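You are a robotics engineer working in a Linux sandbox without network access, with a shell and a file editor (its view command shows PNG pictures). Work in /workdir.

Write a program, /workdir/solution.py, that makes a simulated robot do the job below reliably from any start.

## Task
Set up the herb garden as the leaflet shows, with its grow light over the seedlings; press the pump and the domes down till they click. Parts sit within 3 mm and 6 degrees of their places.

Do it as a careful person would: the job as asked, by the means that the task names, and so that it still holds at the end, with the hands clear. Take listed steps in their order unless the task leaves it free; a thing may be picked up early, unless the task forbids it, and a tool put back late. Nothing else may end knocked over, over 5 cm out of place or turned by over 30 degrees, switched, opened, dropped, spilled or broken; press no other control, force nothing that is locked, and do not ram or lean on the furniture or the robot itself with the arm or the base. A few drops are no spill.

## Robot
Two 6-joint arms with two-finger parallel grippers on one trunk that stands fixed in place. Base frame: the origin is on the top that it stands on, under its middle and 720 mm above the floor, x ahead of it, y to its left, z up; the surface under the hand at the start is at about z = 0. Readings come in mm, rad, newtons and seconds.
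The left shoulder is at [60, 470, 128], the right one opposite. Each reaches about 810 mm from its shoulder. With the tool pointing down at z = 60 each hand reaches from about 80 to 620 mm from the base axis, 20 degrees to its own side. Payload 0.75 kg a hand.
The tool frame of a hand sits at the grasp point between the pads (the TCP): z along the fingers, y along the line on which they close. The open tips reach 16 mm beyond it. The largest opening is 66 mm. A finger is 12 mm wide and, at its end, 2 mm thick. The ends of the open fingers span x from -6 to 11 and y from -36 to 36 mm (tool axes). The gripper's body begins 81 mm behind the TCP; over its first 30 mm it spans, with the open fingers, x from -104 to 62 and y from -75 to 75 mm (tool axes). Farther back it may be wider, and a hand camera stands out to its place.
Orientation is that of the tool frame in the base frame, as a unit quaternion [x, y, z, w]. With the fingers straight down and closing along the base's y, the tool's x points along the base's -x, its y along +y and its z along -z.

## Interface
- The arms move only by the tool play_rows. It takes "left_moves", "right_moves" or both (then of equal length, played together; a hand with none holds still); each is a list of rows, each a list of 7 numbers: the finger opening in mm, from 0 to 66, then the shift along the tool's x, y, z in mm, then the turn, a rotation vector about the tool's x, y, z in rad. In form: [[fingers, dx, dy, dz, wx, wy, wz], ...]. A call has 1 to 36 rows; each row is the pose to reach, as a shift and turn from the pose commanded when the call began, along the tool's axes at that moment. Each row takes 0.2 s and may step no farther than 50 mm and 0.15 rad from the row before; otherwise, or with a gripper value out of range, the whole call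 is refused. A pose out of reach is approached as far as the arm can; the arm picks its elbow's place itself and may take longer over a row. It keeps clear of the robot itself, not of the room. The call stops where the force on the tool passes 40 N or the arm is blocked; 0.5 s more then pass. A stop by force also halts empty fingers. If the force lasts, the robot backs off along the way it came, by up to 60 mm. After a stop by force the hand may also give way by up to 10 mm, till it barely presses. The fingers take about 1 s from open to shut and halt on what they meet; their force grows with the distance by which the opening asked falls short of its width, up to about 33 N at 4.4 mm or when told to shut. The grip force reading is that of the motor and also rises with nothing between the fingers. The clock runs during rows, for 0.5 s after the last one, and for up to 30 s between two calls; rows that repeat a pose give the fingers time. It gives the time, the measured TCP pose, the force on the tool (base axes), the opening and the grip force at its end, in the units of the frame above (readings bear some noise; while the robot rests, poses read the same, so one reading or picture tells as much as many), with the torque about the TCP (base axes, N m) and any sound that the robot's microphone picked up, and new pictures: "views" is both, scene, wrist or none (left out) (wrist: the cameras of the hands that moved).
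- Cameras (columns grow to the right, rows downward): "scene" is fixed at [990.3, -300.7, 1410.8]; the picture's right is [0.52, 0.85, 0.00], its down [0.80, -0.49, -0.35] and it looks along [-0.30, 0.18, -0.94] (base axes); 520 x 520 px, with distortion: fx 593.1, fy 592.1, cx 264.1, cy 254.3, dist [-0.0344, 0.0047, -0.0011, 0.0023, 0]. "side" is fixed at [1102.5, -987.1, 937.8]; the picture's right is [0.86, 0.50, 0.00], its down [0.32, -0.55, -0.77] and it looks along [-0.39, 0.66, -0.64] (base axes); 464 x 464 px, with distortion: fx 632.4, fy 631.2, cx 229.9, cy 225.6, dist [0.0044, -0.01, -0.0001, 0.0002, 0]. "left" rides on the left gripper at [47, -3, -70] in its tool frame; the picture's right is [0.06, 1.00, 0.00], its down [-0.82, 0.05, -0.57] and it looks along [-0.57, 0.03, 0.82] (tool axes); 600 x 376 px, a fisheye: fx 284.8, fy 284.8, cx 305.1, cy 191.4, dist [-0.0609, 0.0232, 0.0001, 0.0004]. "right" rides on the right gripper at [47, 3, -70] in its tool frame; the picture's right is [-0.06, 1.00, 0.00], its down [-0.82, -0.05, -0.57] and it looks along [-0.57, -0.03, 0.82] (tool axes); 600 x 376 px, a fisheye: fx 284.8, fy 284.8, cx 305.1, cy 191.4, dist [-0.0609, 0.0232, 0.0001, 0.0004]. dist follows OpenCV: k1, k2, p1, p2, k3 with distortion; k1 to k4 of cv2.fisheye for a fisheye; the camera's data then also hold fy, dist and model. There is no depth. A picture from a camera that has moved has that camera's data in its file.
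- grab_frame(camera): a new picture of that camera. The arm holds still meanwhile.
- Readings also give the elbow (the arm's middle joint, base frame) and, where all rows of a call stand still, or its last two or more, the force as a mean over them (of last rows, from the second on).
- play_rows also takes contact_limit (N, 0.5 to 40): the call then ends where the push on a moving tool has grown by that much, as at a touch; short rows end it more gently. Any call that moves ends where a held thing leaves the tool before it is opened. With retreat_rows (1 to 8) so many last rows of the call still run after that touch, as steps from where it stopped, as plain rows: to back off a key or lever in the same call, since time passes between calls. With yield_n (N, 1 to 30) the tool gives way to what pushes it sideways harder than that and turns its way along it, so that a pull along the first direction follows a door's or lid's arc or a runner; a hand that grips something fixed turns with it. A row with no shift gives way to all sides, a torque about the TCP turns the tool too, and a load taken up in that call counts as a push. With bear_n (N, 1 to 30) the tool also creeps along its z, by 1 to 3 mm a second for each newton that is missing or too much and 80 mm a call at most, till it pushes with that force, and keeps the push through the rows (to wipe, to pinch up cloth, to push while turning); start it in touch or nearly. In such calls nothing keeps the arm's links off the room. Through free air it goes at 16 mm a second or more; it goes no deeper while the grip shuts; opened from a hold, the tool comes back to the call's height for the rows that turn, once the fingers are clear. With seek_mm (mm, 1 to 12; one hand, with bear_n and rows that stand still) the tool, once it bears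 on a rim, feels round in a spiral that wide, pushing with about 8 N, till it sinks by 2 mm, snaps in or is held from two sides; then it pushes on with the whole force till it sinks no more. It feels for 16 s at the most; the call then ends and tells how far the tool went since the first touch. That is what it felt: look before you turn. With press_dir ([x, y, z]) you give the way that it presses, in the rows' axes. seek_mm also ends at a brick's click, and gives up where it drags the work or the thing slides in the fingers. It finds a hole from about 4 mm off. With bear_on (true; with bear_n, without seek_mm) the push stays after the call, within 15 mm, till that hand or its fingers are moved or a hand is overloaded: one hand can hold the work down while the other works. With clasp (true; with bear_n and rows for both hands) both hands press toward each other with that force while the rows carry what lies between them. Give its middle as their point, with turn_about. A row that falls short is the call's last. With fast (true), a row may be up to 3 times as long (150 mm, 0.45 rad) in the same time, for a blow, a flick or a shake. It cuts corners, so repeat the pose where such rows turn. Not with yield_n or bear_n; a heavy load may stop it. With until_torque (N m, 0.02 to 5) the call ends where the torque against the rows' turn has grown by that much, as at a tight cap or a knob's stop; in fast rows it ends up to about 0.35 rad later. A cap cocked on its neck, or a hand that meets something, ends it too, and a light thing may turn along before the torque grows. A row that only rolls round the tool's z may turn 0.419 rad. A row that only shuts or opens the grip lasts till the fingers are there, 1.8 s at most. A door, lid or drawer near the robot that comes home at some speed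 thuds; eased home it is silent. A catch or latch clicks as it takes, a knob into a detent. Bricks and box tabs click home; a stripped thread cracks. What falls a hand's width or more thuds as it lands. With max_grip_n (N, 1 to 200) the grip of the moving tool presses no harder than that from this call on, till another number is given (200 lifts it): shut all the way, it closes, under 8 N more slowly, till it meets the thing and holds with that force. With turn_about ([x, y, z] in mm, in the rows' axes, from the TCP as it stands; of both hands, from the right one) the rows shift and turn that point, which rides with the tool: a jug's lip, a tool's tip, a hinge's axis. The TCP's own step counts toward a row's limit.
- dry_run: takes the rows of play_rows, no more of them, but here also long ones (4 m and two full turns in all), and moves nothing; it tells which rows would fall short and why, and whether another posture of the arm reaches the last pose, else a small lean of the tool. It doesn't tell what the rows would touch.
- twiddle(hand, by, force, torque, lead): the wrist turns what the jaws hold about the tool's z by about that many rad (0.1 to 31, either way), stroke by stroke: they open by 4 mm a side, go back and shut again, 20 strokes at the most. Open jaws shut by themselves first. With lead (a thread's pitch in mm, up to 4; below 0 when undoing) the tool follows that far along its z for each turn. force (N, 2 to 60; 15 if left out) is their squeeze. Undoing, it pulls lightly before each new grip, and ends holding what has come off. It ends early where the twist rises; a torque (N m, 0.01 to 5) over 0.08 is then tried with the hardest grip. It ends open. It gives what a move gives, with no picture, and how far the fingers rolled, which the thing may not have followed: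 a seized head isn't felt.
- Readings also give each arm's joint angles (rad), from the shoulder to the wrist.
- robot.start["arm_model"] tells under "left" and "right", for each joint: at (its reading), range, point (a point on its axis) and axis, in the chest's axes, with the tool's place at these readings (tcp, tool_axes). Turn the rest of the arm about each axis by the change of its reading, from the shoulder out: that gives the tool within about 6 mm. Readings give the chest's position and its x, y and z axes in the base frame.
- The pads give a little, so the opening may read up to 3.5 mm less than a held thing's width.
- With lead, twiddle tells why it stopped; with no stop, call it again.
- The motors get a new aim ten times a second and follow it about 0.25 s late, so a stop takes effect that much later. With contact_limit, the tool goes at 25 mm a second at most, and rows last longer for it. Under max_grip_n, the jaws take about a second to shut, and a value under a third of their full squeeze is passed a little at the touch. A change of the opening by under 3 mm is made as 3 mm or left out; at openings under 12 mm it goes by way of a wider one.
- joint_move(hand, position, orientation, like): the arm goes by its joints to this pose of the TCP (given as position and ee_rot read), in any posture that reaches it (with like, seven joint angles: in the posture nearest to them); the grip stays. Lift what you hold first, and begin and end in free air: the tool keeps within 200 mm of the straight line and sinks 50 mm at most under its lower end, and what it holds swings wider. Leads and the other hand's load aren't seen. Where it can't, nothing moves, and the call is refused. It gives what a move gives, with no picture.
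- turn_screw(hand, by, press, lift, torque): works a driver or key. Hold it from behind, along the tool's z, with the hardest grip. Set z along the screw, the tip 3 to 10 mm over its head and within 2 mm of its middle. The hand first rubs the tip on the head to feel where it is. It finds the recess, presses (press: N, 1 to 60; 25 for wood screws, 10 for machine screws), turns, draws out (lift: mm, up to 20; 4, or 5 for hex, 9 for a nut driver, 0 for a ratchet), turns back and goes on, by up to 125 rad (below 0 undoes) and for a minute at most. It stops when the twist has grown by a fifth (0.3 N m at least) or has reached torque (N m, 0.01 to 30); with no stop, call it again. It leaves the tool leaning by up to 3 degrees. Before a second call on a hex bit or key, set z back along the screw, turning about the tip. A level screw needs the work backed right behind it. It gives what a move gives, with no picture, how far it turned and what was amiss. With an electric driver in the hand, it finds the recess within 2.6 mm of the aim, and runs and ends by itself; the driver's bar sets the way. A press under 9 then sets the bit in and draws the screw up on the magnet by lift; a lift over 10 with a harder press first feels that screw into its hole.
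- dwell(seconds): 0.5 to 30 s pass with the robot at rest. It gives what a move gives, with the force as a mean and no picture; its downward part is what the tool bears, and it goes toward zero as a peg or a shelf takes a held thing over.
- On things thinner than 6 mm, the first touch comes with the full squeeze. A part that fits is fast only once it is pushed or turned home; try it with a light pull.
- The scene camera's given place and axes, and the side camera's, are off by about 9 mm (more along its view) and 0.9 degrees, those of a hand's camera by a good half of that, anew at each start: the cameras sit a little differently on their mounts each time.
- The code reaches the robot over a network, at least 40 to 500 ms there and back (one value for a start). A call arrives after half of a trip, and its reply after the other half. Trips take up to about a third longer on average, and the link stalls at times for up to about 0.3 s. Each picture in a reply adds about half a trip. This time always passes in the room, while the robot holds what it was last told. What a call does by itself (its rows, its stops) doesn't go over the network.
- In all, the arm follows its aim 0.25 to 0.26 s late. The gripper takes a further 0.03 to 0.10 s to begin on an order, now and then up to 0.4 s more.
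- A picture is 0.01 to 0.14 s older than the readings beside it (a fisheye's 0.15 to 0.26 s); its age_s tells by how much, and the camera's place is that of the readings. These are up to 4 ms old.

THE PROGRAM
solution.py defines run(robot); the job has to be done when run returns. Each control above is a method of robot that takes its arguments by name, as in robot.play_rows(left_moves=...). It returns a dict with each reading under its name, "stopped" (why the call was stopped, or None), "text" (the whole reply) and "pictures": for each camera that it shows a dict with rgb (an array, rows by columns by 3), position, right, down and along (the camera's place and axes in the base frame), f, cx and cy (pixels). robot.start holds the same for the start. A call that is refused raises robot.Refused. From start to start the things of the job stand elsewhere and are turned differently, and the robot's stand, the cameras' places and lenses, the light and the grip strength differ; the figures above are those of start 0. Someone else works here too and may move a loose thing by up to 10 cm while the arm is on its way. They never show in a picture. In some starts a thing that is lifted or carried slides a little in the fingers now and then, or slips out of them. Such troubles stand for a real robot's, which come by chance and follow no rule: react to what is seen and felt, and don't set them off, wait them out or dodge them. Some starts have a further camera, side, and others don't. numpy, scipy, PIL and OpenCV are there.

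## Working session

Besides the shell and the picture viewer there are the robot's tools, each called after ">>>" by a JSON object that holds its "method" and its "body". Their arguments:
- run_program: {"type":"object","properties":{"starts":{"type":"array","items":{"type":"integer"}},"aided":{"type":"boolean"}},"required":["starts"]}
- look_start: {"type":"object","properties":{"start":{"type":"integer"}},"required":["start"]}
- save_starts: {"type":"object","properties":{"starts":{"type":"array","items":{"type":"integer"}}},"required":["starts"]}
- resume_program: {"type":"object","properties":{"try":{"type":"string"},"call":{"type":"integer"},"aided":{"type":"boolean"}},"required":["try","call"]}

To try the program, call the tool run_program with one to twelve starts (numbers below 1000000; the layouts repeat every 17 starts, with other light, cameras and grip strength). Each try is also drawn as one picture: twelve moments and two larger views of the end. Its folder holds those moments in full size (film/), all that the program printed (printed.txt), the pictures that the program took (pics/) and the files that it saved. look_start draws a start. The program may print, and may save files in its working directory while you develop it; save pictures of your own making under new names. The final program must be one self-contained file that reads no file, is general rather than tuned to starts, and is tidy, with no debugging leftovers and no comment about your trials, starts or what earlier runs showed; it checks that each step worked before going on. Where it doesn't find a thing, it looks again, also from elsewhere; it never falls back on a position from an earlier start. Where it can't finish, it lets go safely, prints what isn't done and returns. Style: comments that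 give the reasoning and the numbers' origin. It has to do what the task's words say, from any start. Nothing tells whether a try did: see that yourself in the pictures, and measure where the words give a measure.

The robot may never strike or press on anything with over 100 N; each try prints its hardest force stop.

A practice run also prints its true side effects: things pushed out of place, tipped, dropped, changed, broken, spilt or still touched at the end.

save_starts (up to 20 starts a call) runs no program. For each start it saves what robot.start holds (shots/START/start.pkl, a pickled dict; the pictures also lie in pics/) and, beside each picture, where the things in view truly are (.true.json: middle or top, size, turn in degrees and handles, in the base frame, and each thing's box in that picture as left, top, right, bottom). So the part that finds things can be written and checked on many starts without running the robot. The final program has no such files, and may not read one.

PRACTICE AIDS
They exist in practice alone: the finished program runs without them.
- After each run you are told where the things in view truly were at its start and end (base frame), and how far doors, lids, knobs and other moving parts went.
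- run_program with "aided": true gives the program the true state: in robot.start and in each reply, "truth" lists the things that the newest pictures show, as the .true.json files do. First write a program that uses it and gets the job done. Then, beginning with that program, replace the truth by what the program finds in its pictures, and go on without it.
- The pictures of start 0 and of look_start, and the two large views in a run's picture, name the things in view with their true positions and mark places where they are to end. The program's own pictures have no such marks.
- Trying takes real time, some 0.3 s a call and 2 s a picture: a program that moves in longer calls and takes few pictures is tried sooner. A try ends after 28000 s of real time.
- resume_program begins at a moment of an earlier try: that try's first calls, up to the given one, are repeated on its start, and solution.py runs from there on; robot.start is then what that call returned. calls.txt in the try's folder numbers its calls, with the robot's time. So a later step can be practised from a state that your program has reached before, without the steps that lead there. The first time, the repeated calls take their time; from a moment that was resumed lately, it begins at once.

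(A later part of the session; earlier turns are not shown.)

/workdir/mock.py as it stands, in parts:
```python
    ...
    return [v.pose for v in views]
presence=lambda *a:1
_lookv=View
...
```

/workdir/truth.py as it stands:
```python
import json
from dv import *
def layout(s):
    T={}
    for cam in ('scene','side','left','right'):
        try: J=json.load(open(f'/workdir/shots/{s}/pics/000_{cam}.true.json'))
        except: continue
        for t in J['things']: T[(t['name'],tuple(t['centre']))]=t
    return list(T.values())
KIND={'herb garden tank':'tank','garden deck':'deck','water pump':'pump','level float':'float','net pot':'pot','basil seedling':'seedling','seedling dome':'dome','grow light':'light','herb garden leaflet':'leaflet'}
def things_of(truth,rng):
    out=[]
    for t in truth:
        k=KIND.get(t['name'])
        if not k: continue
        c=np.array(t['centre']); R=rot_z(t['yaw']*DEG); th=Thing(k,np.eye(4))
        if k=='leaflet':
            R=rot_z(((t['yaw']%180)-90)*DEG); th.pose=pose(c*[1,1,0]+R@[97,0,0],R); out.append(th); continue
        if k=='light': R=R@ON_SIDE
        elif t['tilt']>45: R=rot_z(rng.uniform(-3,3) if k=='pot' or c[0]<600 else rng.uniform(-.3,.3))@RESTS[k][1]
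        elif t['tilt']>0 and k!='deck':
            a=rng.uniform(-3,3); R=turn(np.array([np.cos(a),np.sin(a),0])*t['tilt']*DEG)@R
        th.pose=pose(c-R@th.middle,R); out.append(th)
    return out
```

```bash
cd /workdir && cat src/80_survey* && cat build.py && cat dev.py
```

```text
# ------------------------------------------------------- looking at the table

STOCK = {"leaflet": 1, "tank": 1, "deck": 1, "light": 1, "pot": 3, "pump": 1, "float": 1, "dome": 3, "seedling": 3}
TABLE_LOW, TABLE_HIGH = np.array([150, -660]), np.array([720, 660])     # as far as the arms could work
COARSE, FINE = (8, 6, 4, 3, 2, 1.5, 1.2), (4, 3, 2, 1.5, 1.2)           # how far the rounds of a fit seek

# Postures of the right arm for the first look round; the left arm mirrors them. They turn every joint
# widely, for the calibration, and keep the hand 170 mm up, over all that lies on the table. Each gives
# waist angle, reach and height of the hand, heading of its lean off the waist, lean and roll.
ROUND_TRIP = [(0, 380, 240, 0, 10, 0), (-5, 520, 200, 0, 25, 0), (-8, 470, 270, 0, 25, 120), (-12, 330, 270, 0, 5, 165),
              (12, 430, 300, 0, 20, 150), (25, 560, 230, 35, 35, 60), (30, 590, 260, 0, 45, 160), (48, 500, 280, 0, 30, 130),
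              (45, 600, 260, 0, 55, 0), (35, 430, 220, -40, 15, -50), (42, 520, 210, 0, 10, -100), (20, 500, 190, -55, 30, -150),
              (45, 380, 260, 0, 5, -150), (28, 330, 330, 0, 45, 0), (8, 450, 260, 50, 40, 100), (20, 360, 200, 0, -10, 150),
              (15, 300, 270, 0, -10, 0)]


def round_trip_posture(side, waist, reach, height, heading, lean, roll):
    waist, heading, roll = np.array([waist, heading, roll]) * (DEG if side == "right" else -DEG)
    place = SHOULDER[side] * [1, 1, 0] + [reach * np.cos(waist), reach * np.sin(waist), height]
    return joints_for(side, pose(place, hand_axes(waist + heading, lean * DEG, roll - heading)))


def right_edge(views, height):
    """The y of the table's right end: the line on which the pictures agree that wood and floor meet."""
    xs, ys = np.r_[170:320:10, 600:680:10], np.arange(-700, -440, 2.0)
    points = np.stack([*np.meshgrid(xs, ys, indexing="ij"), np.full((len(xs), len(ys)), height)], -1)
    steps, counts = np.zeros((len(ys) - 4, 3)), np.full(len(ys) - 4, 20.0)
    for view in views:
        pixels = view.project(points)
        seen = in_picture(view, points) & (sample(free_pixels(view), pixels) > 0) & (norm(points - view.place) < 600)
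        tint = sample(tints(view), pixels)
        seen = seen[:, 4:] & seen[:, :-4]
        steps += (np.clip((tint[:, 4:] - tint[:, :-4]) * [1, 1, 0.3], -0.1, 0.1) * seen[..., None]).sum(0)
        counts += seen.sum(0)
    return ys[2 + (norm(steps) / counts).argmax()]


def block(kind, low, high):
    """A space to keep out of."""
    return Thing(kind, np.eye(4), Shape().box(low, high, pitch=500))


def some_points(thing):
    return apply(thing.pose, thing.shape.skin[::len(thing.shape.skin) // 24 + 1])


def verdict(thing, least=0.42):
    """Whether the last fit found the thing, in the newest picture too; None if the pictures show too little of
    its place. Glass has a faint outline."""
    if thing.shown < 15:
        return None
    return bool(min(thing.support, thing.supports[-1] + 0.1) > least * (0.8 if thing.kind == "dome" else 1))


class Watcher(Bench):
    """Moves the arms through free air, and keeps what is known of the table true."""

    def __init__(self, robot):
        super().__init__(robot)
        self.garden = []            # the tank and the parts that are in it
        self.first_place = None     # where the tank stood when it was first seen

    @property
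    def tank(self):
        return self.garden[0]

    @property
    def scenery(self):
        """What stands still and can be seen."""
        return [thing for thing in self.things if thing.kind in STOCK and not self.holder(thing)]

    def holder(self, part):
        return next((arm for arm in self.arms.values() if arm.held is part), None)

    @contextlib.contextmanager
    def keeping_off(self, blocks):
        self.things += blocks
        try:
            yield
        finally:
            self.things = [thing for thing in self.things if thing not in blocks]

    def go(self, arm, goal):
        if np.isnan(goal).any():
            raise Trouble(f"a place is out of the {arm.side} arm's reach")
        path = self.route(arm, goal)
        if path is None and not self.other(arm).held:
            self.park(self.other(arm))
            path = self.route(arm, goal)
        if path is None:
            raise Trouble(f"no free way for the {arm.side} arm")
        if path:
            arm.follow(path)

    def park(self, arm):
        """Take an arm out of the other one's way."""
        goal = round_trip_posture(arm.side, 5, 330, 270, 0, 10, np.clip(arm.q[5] / DEG, -120, 120) * (1 if arm.side == "right" else -1))
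        if np.abs(goal - arm.q)[:5].max() > 0.05:
            path = self.route(arm, goal)
            if path is None:
                raise Trouble(f"the {arm.side} arm can't get clear")
            arm.follow(path)

    def look(self, arm):
        view = View(arm.side, self.robot.grab_frame(camera=arm.side)["pictures"][arm.side])
        view.q = arm.reading
        view.cover = [Thing("fingers", arm.tool, hand_shape(round(arm.opening), False)), *self.other(arm).pieces()]
        view.cover += [Thing(thing.kind, thing.pose, original=thing) for thing in self.things if self.holder(thing)]
        arm.locate(view)
        return view

    def take_stand(self, arm, subject, points, distance, earlier, steep):
        """Go where the camera sees a subject's points from a new side, further off if need be; tells whether there was a way."""
        for stretch in (1, 1.5):
            for goal in itertools.islice(self.vantages(arm, subject, points, distance * stretch, earlier, steep), 3):
                path = self.route(arm, goal)
                if path:
                    arm.follow(path)
                    return True
        return False

    def study(self, arm, subject, points, distance, count, earlier=(), steep=0.6):
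        """The earlier views and so many more of a subject's points, as far as there is a way."""
        views = list(earlier)
        for _ in range(count):
            if self.take_stand(arm, subject, points, distance, views, steep):
                views.append(self.look(arm))
        return views

    def look_round(self, shuffle):
        """Pictures of the whole table from the free hands; with shuffle, from other places than before."""
        views = []
        for arm in self.arms.values():
            if arm.held:
                continue
            for stop in ROUND_TRIP:
                stop = stop + shuffle * self.random.uniform([-6, -40, 0, -15, -12, -25], [6, 40, 30, 15, 8, 25])
                goal = round_trip_posture(arm.side, *stop)
                path = np.isfinite(strain(goal)) and self.arm_gaps(arm, [goal])[0] > MARGIN and self.route(arm, goal)
                if path:
                    arm.follow(path)
                    views.append(self.look(arm))
            self.park(arm)
        return views

    def calibrate(self, views):
        mounts = {side: arm.mount for side, arm in self.arms.items()}
        errors = adjust(views, [features(view, free_pixels(view)) for view in views], mounts)
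        for side, arm in self.arms.items():
            own = [view for view in views if view.name == side]
            arm.errors, arm.cast = errors[side], colour_cast(own)
            for view in own:
                arm.locate(view)
                view.cache.clear()

    def survey(self):
        """Calibrate the arms and find everything on the table."""
        # Until then the arms keep over a slab as high as the parts, and off the places where leaflet and chair can be.
        self.things = [block("unknown", *corners) for corners in (
            ((150, -700, 0), (720, 700, 125)), ((0, -350, 0), (190, 350, 270)), ((270, -1000, 0), (365, -490, 165)))]
        for arm in self.arms.values():
            self.park(arm)
        views = []
        for attempt in range(3):
            views = views[-34:] + self.look_round(shuffle=attempt > 0)
            self.calibrate(views)
            volume, found = Volume(views, TABLE_LOW, TABLE_HIGH, BOARD / 2), []
            for kind, count in STOCK.items():
                for _ in range(count):
                    thing = search(kind, volume, found)
                    if thing:
                        found.append(thing)
                        volume.take_out(thing)
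            missing = [kind for kind, count in STOCK.items() if sum(thing.kind == kind for thing in found) < count]
            if not missing:
                break
        else:
            raise Trouble("can't find: " + ", ".join(missing))
        self.garden = [thing for thing in found if thing.kind == "tank"]
        self.table, self.first_place = self.tank.pose[2, 3], self.tank.centre
        # The back of a chair stands against the table's right end.
        edge = min(right_edge(views, self.table), min(thing.corners[:, 1].min() for thing in found))
        self.things = found + [block("chair", (275, -1100, -50), (362, edge + 8, 165))]

    def refit(self, thing, views, reaches=COARSE):
        """Fit a thing to new pictures, the tank with all that is in it, and give the verdict. If they don't bear it out,
        nothing changes."""
        group = self.garden if thing is self.tank else [thing]
        before = [member.pose for member in group]
        tilt = {"tank": 0.3, "deck": 2, "light": 2}.get(thing.kind, 6)
        lean = np.cross(thing.pose[:3, 2], Z)
        if thing.kind in ROUND and thing.pose[2, 2] > np.cos(5 * DEG):       # what nearly stands upright most likely does
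            thing.pose, tilt = pose(thing.centre) @ pose(axes=turn(lean)) @ pose(-thing.centre) @ thing.pose, 1.5
        fit([Freedom(group, pose(thing.centre), [tilt, tilt, 5, 4, 4, 3])], views, self.scenery, reaches)
        if verdict(thing):
            set_way_round(thing, views, self.scenery)
            return True
        for member, frame in zip(group, before):
            member.pose = frame
        return verdict(thing)

    def inspect(self, arm, thing):
        """Measure a thing with the camera of the arm that is to work on it, since the two arms disagree by some
        millimetres. Whatever has gone from its place, there or close by, is sought. Gives the views."""
        views = self.study(arm, thing, some_points(thing), 110 + 0.6 * thing.radius, 2)
        if not self.refit(thing, views):
            views = self.study(arm, thing, some_points(thing), 150 + 0.6 * thing.radius, 1, views)
            found = self.refit(thing, views)
            if found is None or (self.holder(thing) and not found):
                raise Trouble(f"the {thing.kind} can't be seen well")
            if not found:
                self.find_again(thing)
                raise Trouble(f"the {thing.kind} was not where it had been")
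        for other in self.scenery:
            if other is not thing and other.kind in LEVEL and other not in self.garden and norm(other.centre - thing.centre) < 160 + other.radius:
                shown = presence(other, views, self.scenery)
                if shown is not None and shown < 0.25:
                    self.find_again(other)
        return views

    def find_again(self, thing):
        """Seek a thing that was moved or has fallen: round its last place, then further off, then all over the table."""
        group = self.garden if thing is self.tank else [thing]
        kind = "closed tank" if any(member.kind == "deck" for member in group[1:]) else thing.kind
        place, views = np.r_[thing.centre[:2], self.table + 20], []
        self.things = [other for other in self.things if other not in group]
        # Meanwhile the arms keep out of where it may be: 100 mm round, as far as another worker would move it.
        half = (thing.high - thing.low).max() / 2 + 100
        top = self.table + 25 + (max(member.corners[:, 2].max() for member in group) if thing is self.tank else min(thing.high[2], 105))
        try:
            with self.keeping_off([block("unknown", place - [half, half, 20], np.r_[place[:2] + half, top])]):
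                for reach in (half + 30, half + 200, 1000):
                    if reach < 1000:
                        arm = min(self.arms.values(), key=lambda arm: norm(SHOULDER[arm.side] - place) + 300 * bool(arm.held))
                        if not self.other(arm).held:
                            self.park(self.other(arm))
                        ring = place + 0.4 * reach * np.array([X, Y, -X, -Y, 0 * X])
                        views = self.study(arm, thing, ring, 190 + 0.3 * reach, 4, views, steep=0.4)
                    else:
                        views += self.look_round(shuffle=True)
                    for base in (BOARD / 2, DECK_TOP)[:1 + (thing is not self.tank)]:
                        volume = Volume(views, np.maximum(place[:2] - reach, TABLE_LOW), np.minimum(place[:2] + reach, TABLE_HIGH), self.table + base)
                        for other in self.scenery:
                            volume.take_out(other)
                        found = search(kind, volume, self.scenery, thing.pose if reach < 1000 else None)
                        if found:
                            move = found.pose @ inverse(thing.pose)
                            for member in group:
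                                member.pose = move @ member.pose
                            return
        finally:
            self.things += group
        raise Lost(f"can't find the {thing.kind} again")
import glob,sys
src=''.join(open(f).read() for f in sorted(glob.glob('/workdir/src/*.py')))
open('/workdir/core.py','w').write(src)
if len(sys.argv)>1:
    dev='' if sys.argv[1]=='final' else '\n\n'+open('/workdir/dev.py').read()+('' if sys.argv[1]=='dev' else '\n\n'+open(sys.argv[1]).read())
    open('/workdir/solution.py','w').write(src+dev)
# ---- development harness
import os, pickle, sys, threading, time, traceback
np.set_printoptions(linewidth=200, suppress=True, precision=2)
cv2.setNumThreads(1)
LOG = None
def log(*a):
    print(*a, file=LOG, flush=True)
def watchdog(sec):
    global LOG
    LOG = open('log.txt', 'w')
    tm = threading.Timer(sec, lambda: (log('WATCHDOG'), os._exit(3))); tm.daemon = True; tm.start()
    return tm
def pack(view):
    d = {k: v for k, v in view.__dict__.items() if k not in ('cache', 'rgb')}
    d['png'] = cv2.imencode('.png', view.rgb)[1]
    return d
def unpack(d):
    v = View.__new__(View); v.__dict__.update({k: x for k, x in d.items() if k != 'png'}); v.rgb = cv2.imdecode(d['png'], 1); v.cache = {}
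    return v
```

```bash
cd /workdir && cat src/60_vision* src/65_search*
```

```text
# ------------------------------------------------------------------ vision

def ramp(value, zero, one):
    return np.clip((value - zero) / (one - zero), 0, 1)


def likeness(colour, tint):
    """How much (0 to 1) tints look like a colour. A tint is log(red / green), log(blue / green) and
    the brightness over that of the table, whose wood reads about (0.25, -0.31, 1)."""
    red, blue, bright = tint[..., 0], tint[..., 1], tint[..., 2]
    warm = red - blue
    grey = ramp(warm, 0.26, 0.1) * ramp(red, -0.26, -0.16) * ramp(blue, 0.35, 0.2)
    if colour == "dark":
        return grey * ramp(bright, 1.15, 0.85)
    if colour == "white":
        return grey * ramp(bright, 0.7, 1.1)
    if colour == "glass":
        return ramp(warm, 0.42, 0.22) * ramp(red, -0.26, -0.16) * ramp(bright, 0.7, 1.1)
    if colour == "peat":
        return ramp(warm, 0.08, 0.2) * ramp(warm, 0.6, 0.42) * ramp(bright, 0.9, 0.62)
    if colour == "mint":
        return ramp(red, -0.12, -0.26) * ramp(blue, -0.46, -0.34) * ramp(blue, 0.02, -0.07)
    if colour == "leaf":
        return ramp(red, -0.12, -0.3) * ramp(blue, -0.32, -0.48)
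    if colour == "red":
        return ramp(red, 0.42, 0.7)
    if colour == "blue":
        return ramp(blue, 0.18, 0.36) * ramp(red, -0.1, -0.25)
    if colour == "paper":               # with all its print, it is anything but wood
        return ramp(warm, 0.4, 0.25)
    return np.full(red.shape, 0.5)      # bare metal mirrors whatever is near


def tints(view):
    """The picture's tints, less the camera's colour cast; the wood in view sets the exposure."""
    if "tints" not in view.cache:
        logs = np.log(cv2.GaussianBlur(view.rgb.astype(np.float32), (0, 0), 0.7) + 6)
        tint = np.stack([logs[..., 0] - logs[..., 1], logs[..., 2] - logs[..., 1], np.exp(logs[..., 1])], -1)
        some = tint[::6, ::6].reshape(-1, 3)
        wood = some[(some[:, 0] > 0.1) & (some[:, 0] < 0.45) & (some[:, 1] < -0.15)]
        tint[..., :2] -= view.cast
        tint[..., 2] /= np.clip(np.median(wood[:, 2]), 80, 150) if len(wood) > 100 else 115
        view.cache["tints"] = tint
    return view.cache["tints"]


def colour_cast(views):
    """The tint of the white things on the table: the tank, the leaflet and the light."""
    white = []
    for view in views:
        pixels = np.mgrid[4:view.rgb.shape[1]:4, 4:view.rgb.shape[0]:4].reshape(2, -1).T
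        on_table = (view.rays(pixels)[:, 2] < -0.5) & (view.at_height(pixels, 0)[:, 0] < 680)
        colours = view.rgb[pixels[on_table, 1], pixels[on_table, 0]] + 6.0
        colours = colours[(colours[:, 1] > 140) & (colours.max(1) < 255)]
        white.append(np.log(colours[:, [0, 2]] / colours[:, 1:2]))
    white, cast = np.vstack(white), np.zeros(2)
    for within in (0.2, 0.15, 0.1, 0.07):
        near = norm(white - cast) < within
        cast = np.median(white[near], 0) if near.sum() > 50 else cast
    return cast


def free_pixels(view):
    """Where the picture shows neither a hand nor the black beyond the fisheye's circle."""
    if "free" not in view.cache:
        pixels = np.mgrid[2:view.rgb.shape[0]:4, 2:view.rgb.shape[1]:4][::-1].transpose(1, 2, 0)
        rays = view.rays(pixels.reshape(-1, 2))
        free = (rays @ view.pose[:3, 2] > 0.57) & ~hidden(view.place, view.place + 600 * rays, view.cover)
        free = cv2.erode(free.reshape(pixels.shape[:2]).astype(np.uint8), np.ones((5, 5), np.uint8))
        view.cache["free"] = cv2.resize(free, view.rgb.shape[1::-1], interpolation=cv2.INTER_NEAREST)
    return view.cache["free"]


def sample(image, pixels):
    flat = pixels.reshape(-1, pixels.shape[-2], 2).astype(np.float32)
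    values = cv2.remap(image, flat, None, cv2.INTER_LINEAR, borderMode=cv2.BORDER_REPLICATE)
    return values.reshape(pixels.shape[:-1] + image.shape[2:])


def in_picture(view, points, border=4):
    seen = local(view.pose, points)
    pixels = view.pixels_of(seen)
    inside = ((pixels > border) & (pixels < np.array(view.rgb.shape[1::-1]) - border - 1)).all(-1)
    return inside & (seen[..., 2] > 0.57 * norm(seen))      # the fisheye's circle ends at about 58 degrees


def hidden(eye, points, things):
    """Which points the things hide from the eye."""
    result = np.zeros(len(points), bool)
    for thing in things:
        near = thing.in_sight_lines(eye, points) & ~result
        if near.any():
            entry = thing.shape.crossings(local(thing.pose, eye), local(thing.pose, points[near])).min(1)
            result[near] = (1 - entry) * norm(points[near] - eye) > 2
    return result


def contour(shape, frame, view, others):
    """The visible points of a shape's edges: their places, the directions across them (outward),
    their colours, and whether the same colour lies beyond."""
    eye = local(frame, view.place)
    edges = shape.edges
    sight = unit(eye - edges[:, :3])
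    facing_a, facing_b = np.sum(edges[:, 6:9] * sight, 1), np.sum(edges[:, 9:12] * sight, 1)
    crease = (np.minimum(facing_a, facing_b) > 0.15) & (edges[:, 15] == 0) & (edges[:, 12] < 1)
    chosen = np.flatnonzero(((facing_a > 0) != (facing_b > 0)) | crease)
    edges, sight, crease = edges[chosen], sight[chosen], crease[chosen]
    out = np.cross(edges[:, 3:6], sight)
    usable = norm(out) > 0.3
    out = unit(out) * np.sign(np.sum(out * (edges[:, 6:9] + edges[:, 9:12]), 1))[:, None]
    points = edges[:, :3] + out * edges[:, 12:13]
    entry = shape.crossings(eye, points + out * np.where(crease, 0, 1.0)[:, None])
    entry[edges[:, 14:15] == np.arange(entry.shape[1])] = np.inf
    usable &= (entry.min(1) - 1) * norm(points - eye) > np.where(crease, -1.5, 0.5)
    alike = crease | (np.isfinite(entry.min(1)) & (np.array(shape.colours)[entry.argmin(1)] == edges[:, 13]))
    points, out = apply(frame, points), out @ frame[:3, :3].T
    usable &= in_picture(view, points)
    margin = out * (3 * norm(points - view.place) / view.focal[0])[:, None]
    for probe in (points + margin, points - margin):
        usable[usable] = ~hidden(view.place, probe[usable], others)
    return points[usable], out[usable], edges[usable, 13].astype(int), alike[usable]


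def edge_offsets(view, points, out, colours, alike, reach):
    """How far outward (mm) of each contour point the picture's edge lies, the size of a pixel there,
    and how clear (0 to 1) the edge is. The search goes so many mm either way."""
    pixel = norm(points - view.place) / view.focal[0]
    span = max(2.5, reach / np.median(pixel))
    step = max(0.5, span / 16)
    offsets = np.arange(-round((span + 2) / step), round((span + 2) / step) + 1) * step
    tint = sample(tints(view), view.project(points[:, None] + out[:, None] * (pixel[:, None] * offsets)[..., None]))
    like = np.zeros(tint.shape[:2])
    for colour in set(colours):
        like[colours == colour] = likeness(COLOURS[colour], tint[colours == colour])
    root = np.sqrt(tint[..., 2:]) * np.exp(0.5 * np.concatenate([tint[..., :2], 0 * tint[..., :1]], -1))
    gap = max(1, round(1.75 / step))
    slope = norm(np.gradient(root, axis=1))[:, gap:-gap] / step
    inside, outside = like[:, :-2 * gap], like[:, 2 * gap:]
    fitting = np.where(alike[:, None], 0.4 * np.maximum(inside, outside), inside * (1 - 0.7 * outside))
    clear = slope / (slope + 0.04) * fitting
    peak = (slope[:, 1:-1] >= slope[:, :-2]) & (slope[:, 1:-1] > slope[:, 2:])
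    offsets = offsets[gap:-gap]
    score = clear[:, 1:-1] * peak * np.exp(-0.5 * (offsets[1:-1] / span) ** 2)
    rows, best = np.arange(len(points)), score.argmax(1) + 1
    before, at, after = slope[rows, best - 1], slope[rows, best], slope[rows, best + 1]
    fine = np.clip(0.5 * (before - after) / np.minimum(before - 2 * at + after, -1e-9), -0.5, 0.5)
    return (offsets[best] + fine * step) * pixel, pixel, clear[rows, best] * (score.max(1) > 0)


class Freedom:
    """How far things may move together in a fit: turns about the pivot's axes (degrees), then shifts along them.
    With an anchor, that counts from this pose of the first thing, so that fit after fit can't drift off."""

    def __init__(self, things, pivot, spread, anchor=None):
        self.things, self.pivot = list(things), pivot
        self.spread = np.array(spread) * ([DEG] * 3 + [1] * 3)
        back = np.eye(4) if anchor is None else inverse(pivot) @ anchor @ inverse(things[0].pose) @ pivot
        self.home = twist_to(np.eye(4), back)


def screens(thing, view, scenery):
    return [other for other in scenery + view.cover if other.original is not thing]


def fit(freedoms, views, scenery, reaches, slack=0.7):
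    """Move things until their edges lie on those in the pictures, seeking so far (mm) in each round.
    Each camera may give way by its slack (mm), so that what one picture shows keeps its relative place.
    Leaves each thing's support, and gives the poses to which the cameras gave way."""
    things = {thing: thing.pose for freedom in freedoms for thing in freedom.things}
    pivots = [freedom.pivot for freedom in freedoms] + [view.pose for view in views]
    # The last unknowns are how much fatter each thing looks in each picture: blur moves outlines by a third of a pixel.
    spread = np.concatenate([freedom.spread for freedom in freedoms]
                            + [give * np.array([0.003] * 3 + [1] * 3) for give in np.broadcast_to(slack, len(views))]
                            + [np.full(len(things) * len(views), 0.3)])
    state, home = np.zeros((2, len(spread)))
    home[:6 * len(freedoms)] = np.ravel([freedom.home for freedom in freedoms])
    columns = {thing: [k for k, freedom in enumerate(freedoms) if thing in freedom.things] for thing in things}
    for reach in reaches:
        slopes, found = [np.zeros((0, len(state)))], [np.zeros((0, 6))]
        for (k, thing), (i, view) in itertools.product(enumerate(things), enumerate(views)):
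            points, out, colours, alike = contour(thing.shape, thing.pose, view, screens(thing, view, scenery))
            if len(points) < 3:
                continue
            slope = np.zeros((len(points), len(state)))
            for column in columns[thing] + [len(freedoms) + i]:
                across = out @ pivots[column][:3, :3] * (1 if column < len(freedoms) else -1)
                slope[:, 6 * column:6 * column + 6] = np.c_[np.cross(local(pivots[column], points), across), across]
            offset, pixel, clear = edge_offsets(view, points, out, colours, alike, reach)
            fat = 6 * len(pivots) + k * len(views) + i
            slope[:, fat] = pixel * ~alike
            slopes.append(slope)
            found.append(np.c_[offset - slope[:, fat] * state[fat], pixel, clear, alike, np.tile([k, i], (len(points), 1))])
        slopes, (offset, pixel, clear, alike, thing_of, view_of) = np.vstack(slopes), np.vstack(found).T
        change = np.zeros(len(state))
        for width in (0.8, 0.5, 0.35):
            # Neighbouring edge points share their errors, so each counts as a third.
            weight = clear / 3 / (pixel ** 2 + 0.1) / (1 + ((offset - slopes @ change) / np.maximum(width * reach, 0.6 * pixel)) ** 2)
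            change = np.linalg.solve(slopes.T @ (slopes * weight[:, None]) + np.diag(spread ** -2.0),
                                     slopes.T @ (weight * offset) + (home - state) / spread ** 2)
        state += change
        moved = [pivot @ twisted(np.eye(4), twist) for pivot, twist in zip(pivots, state[:6 * len(pivots)].reshape(-1, 6))]
        for thing, start in things.items():
            thing.pose = start
            for column in columns[thing][::-1]:
                thing.pose = moved[column] @ inverse(pivots[column]) @ thing.pose
        for view, camera in zip(views, moved[len(freedoms):]):
            view.pose = camera
    for view, camera in zip(views, pivots[len(freedoms):]):
        view.pose = camera
    good = np.minimum(clear / 0.25, 1) * np.exp(-0.5 * ((offset - slopes @ change) / np.hypot(0.8, pixel)) ** 2)
    for k, thing in enumerate(things):
        outline = (thing_of == k) & (alike == 0)
        thing.shown, thing.support = outline.sum(), good[outline].sum() / (outline.sum() + 5)
        thing.supports = [(good[outline & (view_of == i)].sum() + 5) / ((outline & (view_of == i)).sum() + 5) for i in range(len(views))]
    return moved[len(freedoms):]


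# ------------------------------------------------------------------ search
# A point inside a thing shows the thing's colour in every picture, while other points do so only
# in some. So the mean likeness over all pictures fills a volume in which the shapes can be sought.

VOXEL = np.array([5.0, 5.0, 7.0])


@functools.cache
def template(kind, rest):
    """Points in and round a resting thing, with the colour to test and the weight of each."""
    shape, frame = SHAPES[kind], resting(kind, RESTS[kind][rest], np.zeros(3))
    corners = apply(frame, shape.corners)
    low, high = corners.min(0) - [16, 16, -1.5], np.minimum(corners.max(0) + [16, 16, 0], [999, 999, 95])
    points = np.random.default_rng(0).uniform(low, high, (30000, 3))
    own = local(frame, points)
    depths = np.maximum.reduceat(own @ shape.planes[:, :3].T + shape.planes[:, 3], shape.starts, axis=1)
    colours = np.array(shape.colours)[depths.argmin(1)]
    colours[colours == COLOURS.index("metal")] = COLOURS.index("white")      # from above it mirrors the ceiling
    hull = ConvexHull(shape.corners).equations
    inside = depths.min(1) < 0
    outside = (depths.min(1) > 5) & (depths.min(1) < 16) & (((own @ hull[:, :3].T + hull[:, 3]).max(1) > 5) | (kind == "light"))
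    if kind == "leaflet":       # only the sheet counts, and its ends tell as much as its long foot
        before = own @ unit([1, 0, LEAFLET_LEAN])
        inside &= before > -10
        outside &= (before > -10) & ((np.abs(own[:, 1]) > 213) | (np.arange(len(own)) % 16 == 0))
    chosen, weights = [], []
    for colour in np.unique(colours[inside]):
        # A small piece of a rare colour tells more than its size would have it.
        piece = np.flatnonzero(inside & (colours == colour))
        chosen += list(piece[:100])
        weights += [len(piece) ** 0.3 / len(piece[:100])] * len(piece[:100])
    rim = np.flatnonzero(outside)[:130]
    return (points[np.r_[chosen, rim]], colours[np.r_[chosen, rim]],
            np.r_[np.array(weights) / np.sum(weights), np.full(len(rim), -0.8 / len(rim))])


class Volume:
    """How much each colour fills the space over a part of the table."""

    def __init__(self, views, low, high, base):
        self.views, self.base = views, base
        self.low = np.r_[low, base + VOXEL[2] / 2]
        size = np.r_[np.ceil((np.array(high) - low) / VOXEL[:2]), 14].astype(int)
        self.points = (self.low + np.indices(size).reshape(3, -1).T * VOXEL).astype(np.float32)
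        filled = np.zeros((len(COLOURS), len(self.points)), np.float32)
        count = np.full(len(self.points), 0.3, np.float32)
        for view in views:
            seen = local(view.pose, self.points)
            index = np.flatnonzero(seen[:, 2] > 0.57 * norm(seen))
            column, row = np.round(view.pixels_of(seen[index])).astype(int).T
            inside = np.flatnonzero((column >= 0) & (row >= 0) & (column < view.rgb.shape[1]) & (row < view.rgb.shape[0]))
            inside = inside[free_pixels(view)[row[inside], column[inside]] > 0]
            index, tint = index[inside], tints(view)[row[inside], column[inside]]
            weight = np.minimum(300 / norm(seen[index]), 1.3) ** 2
            count[index] += weight
            for k, colour in enumerate(COLOURS[:-1]):
                filled[k, index] += weight * likeness(colour, tint)
        for shoulder in SHOULDER.values():      # the arms' dark feet are no parts
            filled[:, norm(self.points[:, :2] - shoulder[:2]) < 150] = 0
        self.filled = (filled / count).reshape(-1, *size)
        self.filled[COLOURS.index("paper")] **= 4       # so vague a colour counts only where all pictures agree

    def take_out(self, thing):
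        """What a known thing explains can't be another."""
        own = local(thing.pose, self.points)
        filled = self.filled.reshape(len(COLOURS), -1)
        taken = np.flatnonzero(((own > thing.low - 5) & (own < thing.high + 5)).all(1))
        if thing.kind == "tank":        # the space between its walls looks white from all sides
            filled[np.ix_([COLOURS.index("white"), COLOURS.index("paper")], taken)] = 0
        colours = np.arange(len(COLOURS)) if thing.kind == "leaflet" else np.r_[thing.shape.colours, COLOURS.index("paper")]
        filled[np.ix_(np.unique(colours), taken[thing.shape.distance(own[taken]) < 5])] = 0

    def guesses(self, kind, last):
        """Poses in which the shape fits best, with their scores, best first. If the thing's last pose is given, places
        more than 110 mm from it count for less, and a tank is taken to be turned much the same way."""
        margin = int(Thing(kind, np.eye(4)).radius / VOXEL[0]) + 6
        length, width, height = self.filled.shape[1:]
        padded = {colour: np.pad(self.filled[colour].transpose(2, 0, 1), ((0, 0), (margin,) * 2, (margin,) * 2))
                  for colour in np.unique(template(kind, 0)[1])}
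        found, prior = [], np.zeros((length, width), np.float32)
        if last is not None:
            centre = apply(last, Thing(kind, last).middle)
            prior -= 0.002 * np.maximum(norm(self.points[::height, :2] - centre[:2]) - 110, 0).reshape(length, width)
        if kind == "leaflet":       # it stands behind the work, and would else be taken for the tank
            prior -= 0.002 * np.maximum(self.points[::height, 0] - 250, 0).reshape(length, width)
        for rest, axes in enumerate(RESTS[kind]):
            points, colours, weights = template(kind, rest)
            turns = 1 if kind in ROUND and abs(axes[2, 2]) > 0.99 else 72 if margin > 20 else 18
            yaws = np.arange(turns) * 2 * np.pi / turns
            if kind == "leaflet":       # it stands with its back to the trunk
                yaws = np.arange(-25, 26, 5) * DEG
            elif "tank" in kind and last is not None:
                yaws = np.arctan2(last[1, 0], last[0, 0]) + np.arange(-15, 16, 5) * DEG
            for yaw in yaws:
                cells = np.round(points @ rot_z(yaw).T / VOXEL - [0, 0, 0.5]).astype(int) + [margin, margin, 0]
                score = prior.copy()
                for (i, j, k), colour, weight in zip(cells, colours, weights.astype(np.float32)):
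                    score += weight * padded[colour][min(k, height - 1), i:i + length, j:j + width]
                for _ in range(3):      # something else of its colours may well fit better than the thing itself
                    i, j = np.unravel_index(score.argmax(), score.shape)
                    place = np.r_[self.low[:2] + (i, j) * VOXEL[:2], self.base]
                    found.append((float(score[i, j]), resting(kind, rot_z(yaw) @ axes, place)))
                    score[max(i - margin, 0):i + margin, max(j - margin, 0):j + margin] = -9
        return sorted(found, key=lambda guess: -guess[0])


def turn_between(kind, a, b):
    """The angle between two poses of a thing, as far as its symmetry lets it show."""
    if kind in ROUND:
        return angle_between(a[:3, 2], b[:3, 2])
    twins = [b, b @ pose(axes=rot_z(np.pi))] if kind == "pump" else [b]
    return min(norm(twist_to(a, twin)[:3]) for twin in twins)


def best_views(thing, views, scenery, most):
    """The views that show the most of a thing, from the closest."""
    worth = [len(contour(thing.shape, thing.pose, view, screens(thing, view, scenery))[0]) / norm(thing.centre - view.place) for view in views]
    return [views[i] for i in np.argsort(worth)[::-1][:most] if worth[i] > 0]


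def presence(thing, views, scenery):
    """How much the pictures show the thing's own colours where it is thought to be; None if they don't show that place."""
    points, colours, weights = template(thing.kind, 0)
    inside = weights > 0
    points = apply(thing.pose @ inverse(resting(thing.kind, RESTS[thing.kind][0], np.zeros(3))), points[inside])
    colours, weights, shown, total = colours[inside], weights[inside], 0.0, 0.0
    for view in views:
        seen = in_picture(view, points) & (norm(points - view.place) < 450)
        seen[seen] = ~hidden(view.place, points[seen], screens(thing, view, scenery))
        if seen.any():
            tint = sample(tints(view), view.project(points[seen])[None])[0]
            shown += sum((weights[seen] * likeness(COLOURS[colour], tint))[colours[seen] == colour].sum() for colour in set(colours))
            total += weights[seen].sum()
    return shown / total if total > 0.5 else None


def deck_mark(frame, view, others):
    """How well a picture shows the deck's small hole where a pose has it: above 0 if it does."""
    angles = np.arange(12) * np.pi / 6
    ring = np.c_[np.cos(angles), np.sin(angles), 0 * angles]
    points = apply(frame, np.vstack([TUBE + 1.5 * ring + 2 * Z, TUBE + 10 * ring + 4 * Z]))
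    if angle_between(view.place - points[0], frame[:3, 2]) > 1 or not in_picture(view, points).all() or hidden(view.place, points, others).any():
        return 0.0
    mint = likeness("mint", sample(tints(view), view.project(points)[None])[0])
    return np.median(mint[12:]) * (0.6 - mint[:12].mean())


def pump_mark(frame, view, others):
    """The same for the pump's blue outlet, which its body hides from below."""
    points = apply(frame, [(x, y, 28.5) for x in (-2, 0, 2) for y in (-2, 0, 2)])
    if angle_between(view.place - points[4], frame[:3, 2]) > 1.6 or not in_picture(view, points).all() or hidden(view.place, points, others).any():
        return 0.0
    return likeness("blue", sample(tints(view), view.project(points)[None])[0]).max() - 0.3


# Parts whose outline is the same after a half turn: that turn, and the mark that tells the two apart.
LOOK_ALIKES = {"deck": (pose(axes=rot_z(np.pi)), deck_mark), "pump": (pose(23.3 * Z, OVER), pump_mark)}


def set_way_round(thing, views, scenery):
    """Turn a part the way that the pictures show its mark. Tells whether that is the other way."""
    if thing.kind not in LOOK_ALIKES:
        return False
    half_turn, mark = LOOK_ALIKES[thing.kind]
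    votes = [sum(mark(frame, view, screens(thing, view, scenery)) * min(220 / norm(thing.centre - view.place), 1) ** 2 for view in views)
             for frame in (thing.pose, thing.pose @ half_turn)]
    if votes[1] < votes[0] + 0.15:
        return False
    thing.pose = thing.pose @ half_turn
    return True


def candidate(kind, frame, views, scenery):
    """A thing fitted to the pictures from a guess at its pose. Its support is void unless its colours show there too."""
    thing = Thing(kind, frame)
    closest = best_views(thing, views, scenery, 5)
    tilt = {"tank": 0.3, "closed tank": 0.3, "leaflet": 0.3, "deck": 4, "light": 3}.get(kind, 12)
    wide = 4 if kind == "leaflet" else 2 if "tank" in kind else 1
    fit([Freedom([thing], pose(thing.centre), [tilt, tilt, 10, 6 * wide, 6 * wide, 4])], closest, scenery, np.geomspace(9 * wide, 1.5, 6 + wide), 1.2)
    if set_way_round(thing, views, scenery):
        fit([Freedom([thing], pose(thing.centre), [2] * 6)], closest, scenery, (3, 2, 1.5), 1.2)
    thing.support *= (presence(thing, closest, scenery) or 0) > (0.25 if "tank" in kind else 0.4)      # shade greys the tank's white
    return thing


def search(kind, volume, scenery, last=None):
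    """The best candidate for a thing in the volume, fitted to the pictures, or None."""
    guesses = volume.guesses(kind, last)
    least = max(0.12 if last is None else 0.03, 0.65 * guesses[0][0])
    starts = []
    for score, frame in sorted(guesses, key=lambda guess: guess[1][2, 2] < 0.99):       # upright is always tried
        twin = any(turn_between(kind, frame, other) < 0.6 and norm(frame[:3, 3] - other[:3, 3]) < 40 for _, other in starts)
        if score > least and not twin and len(starts) < 12:
            starts.append((score, frame))
    if kind in BALANCE or "tank" in kind:       # a long edge can catch on its own shadow, so the best are also begun a little aside
        starts += [(score, shifted(frame, rot_z(angle) @ (11, 0, 0))) for score, frame in starts[:2] for angle in np.arange(6) * np.pi / 3]
    best, best_merit = None, 0.0
    for score, frame in starts:
        thing = candidate(kind, frame, volume.views, scenery)
        if thing.support > (0.4 if kind == "dome" else 0.5) and thing.support + 0.5 * score > best_merit:
            best, best_merit = thing, thing.support + 0.5 * score
        if best and best.support > 0.8:
            break
    return best
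```

```bash
cd /workdir && sed -i 's/^presence=lambda \*a:1$/presence=lambda *a:1\nset_way_round=lambda *a:False/' mock.py && python3 build.py && nproc && (for s in 1 7 14 5 15 16; do (timeout 500 python3 mock.py $s 2>&1 | tail -4 > /tmp/m$s.out) & done; wait; tail -n 4 /tmp/m{1,7,14,5,15,16}.out)
```

```text
2
==> /tmp/m1.out <==
1 done in 14 calls 592 pics 191 t 964 cpu 30

==> /tmp/m7.out <==
7 done in 14 calls 666 pics 206 t 1105 cpu 41

==> /tmp/m14.out <==
14 done in 14 calls 621 pics 200 t 975 cpu 28

==> /tmp/m5.out <==
5 done in 14 calls 625 pics 201 t 979 cpu 27

==> /tmp/m15.out <==
the pump can't go in as it is held; trying again
15 done in 14 calls 564 pics 184 t 899 cpu 25

==> /tmp/m16.out <==
16 done in 14 calls 540 pics 177 t 862 cpu 21
```

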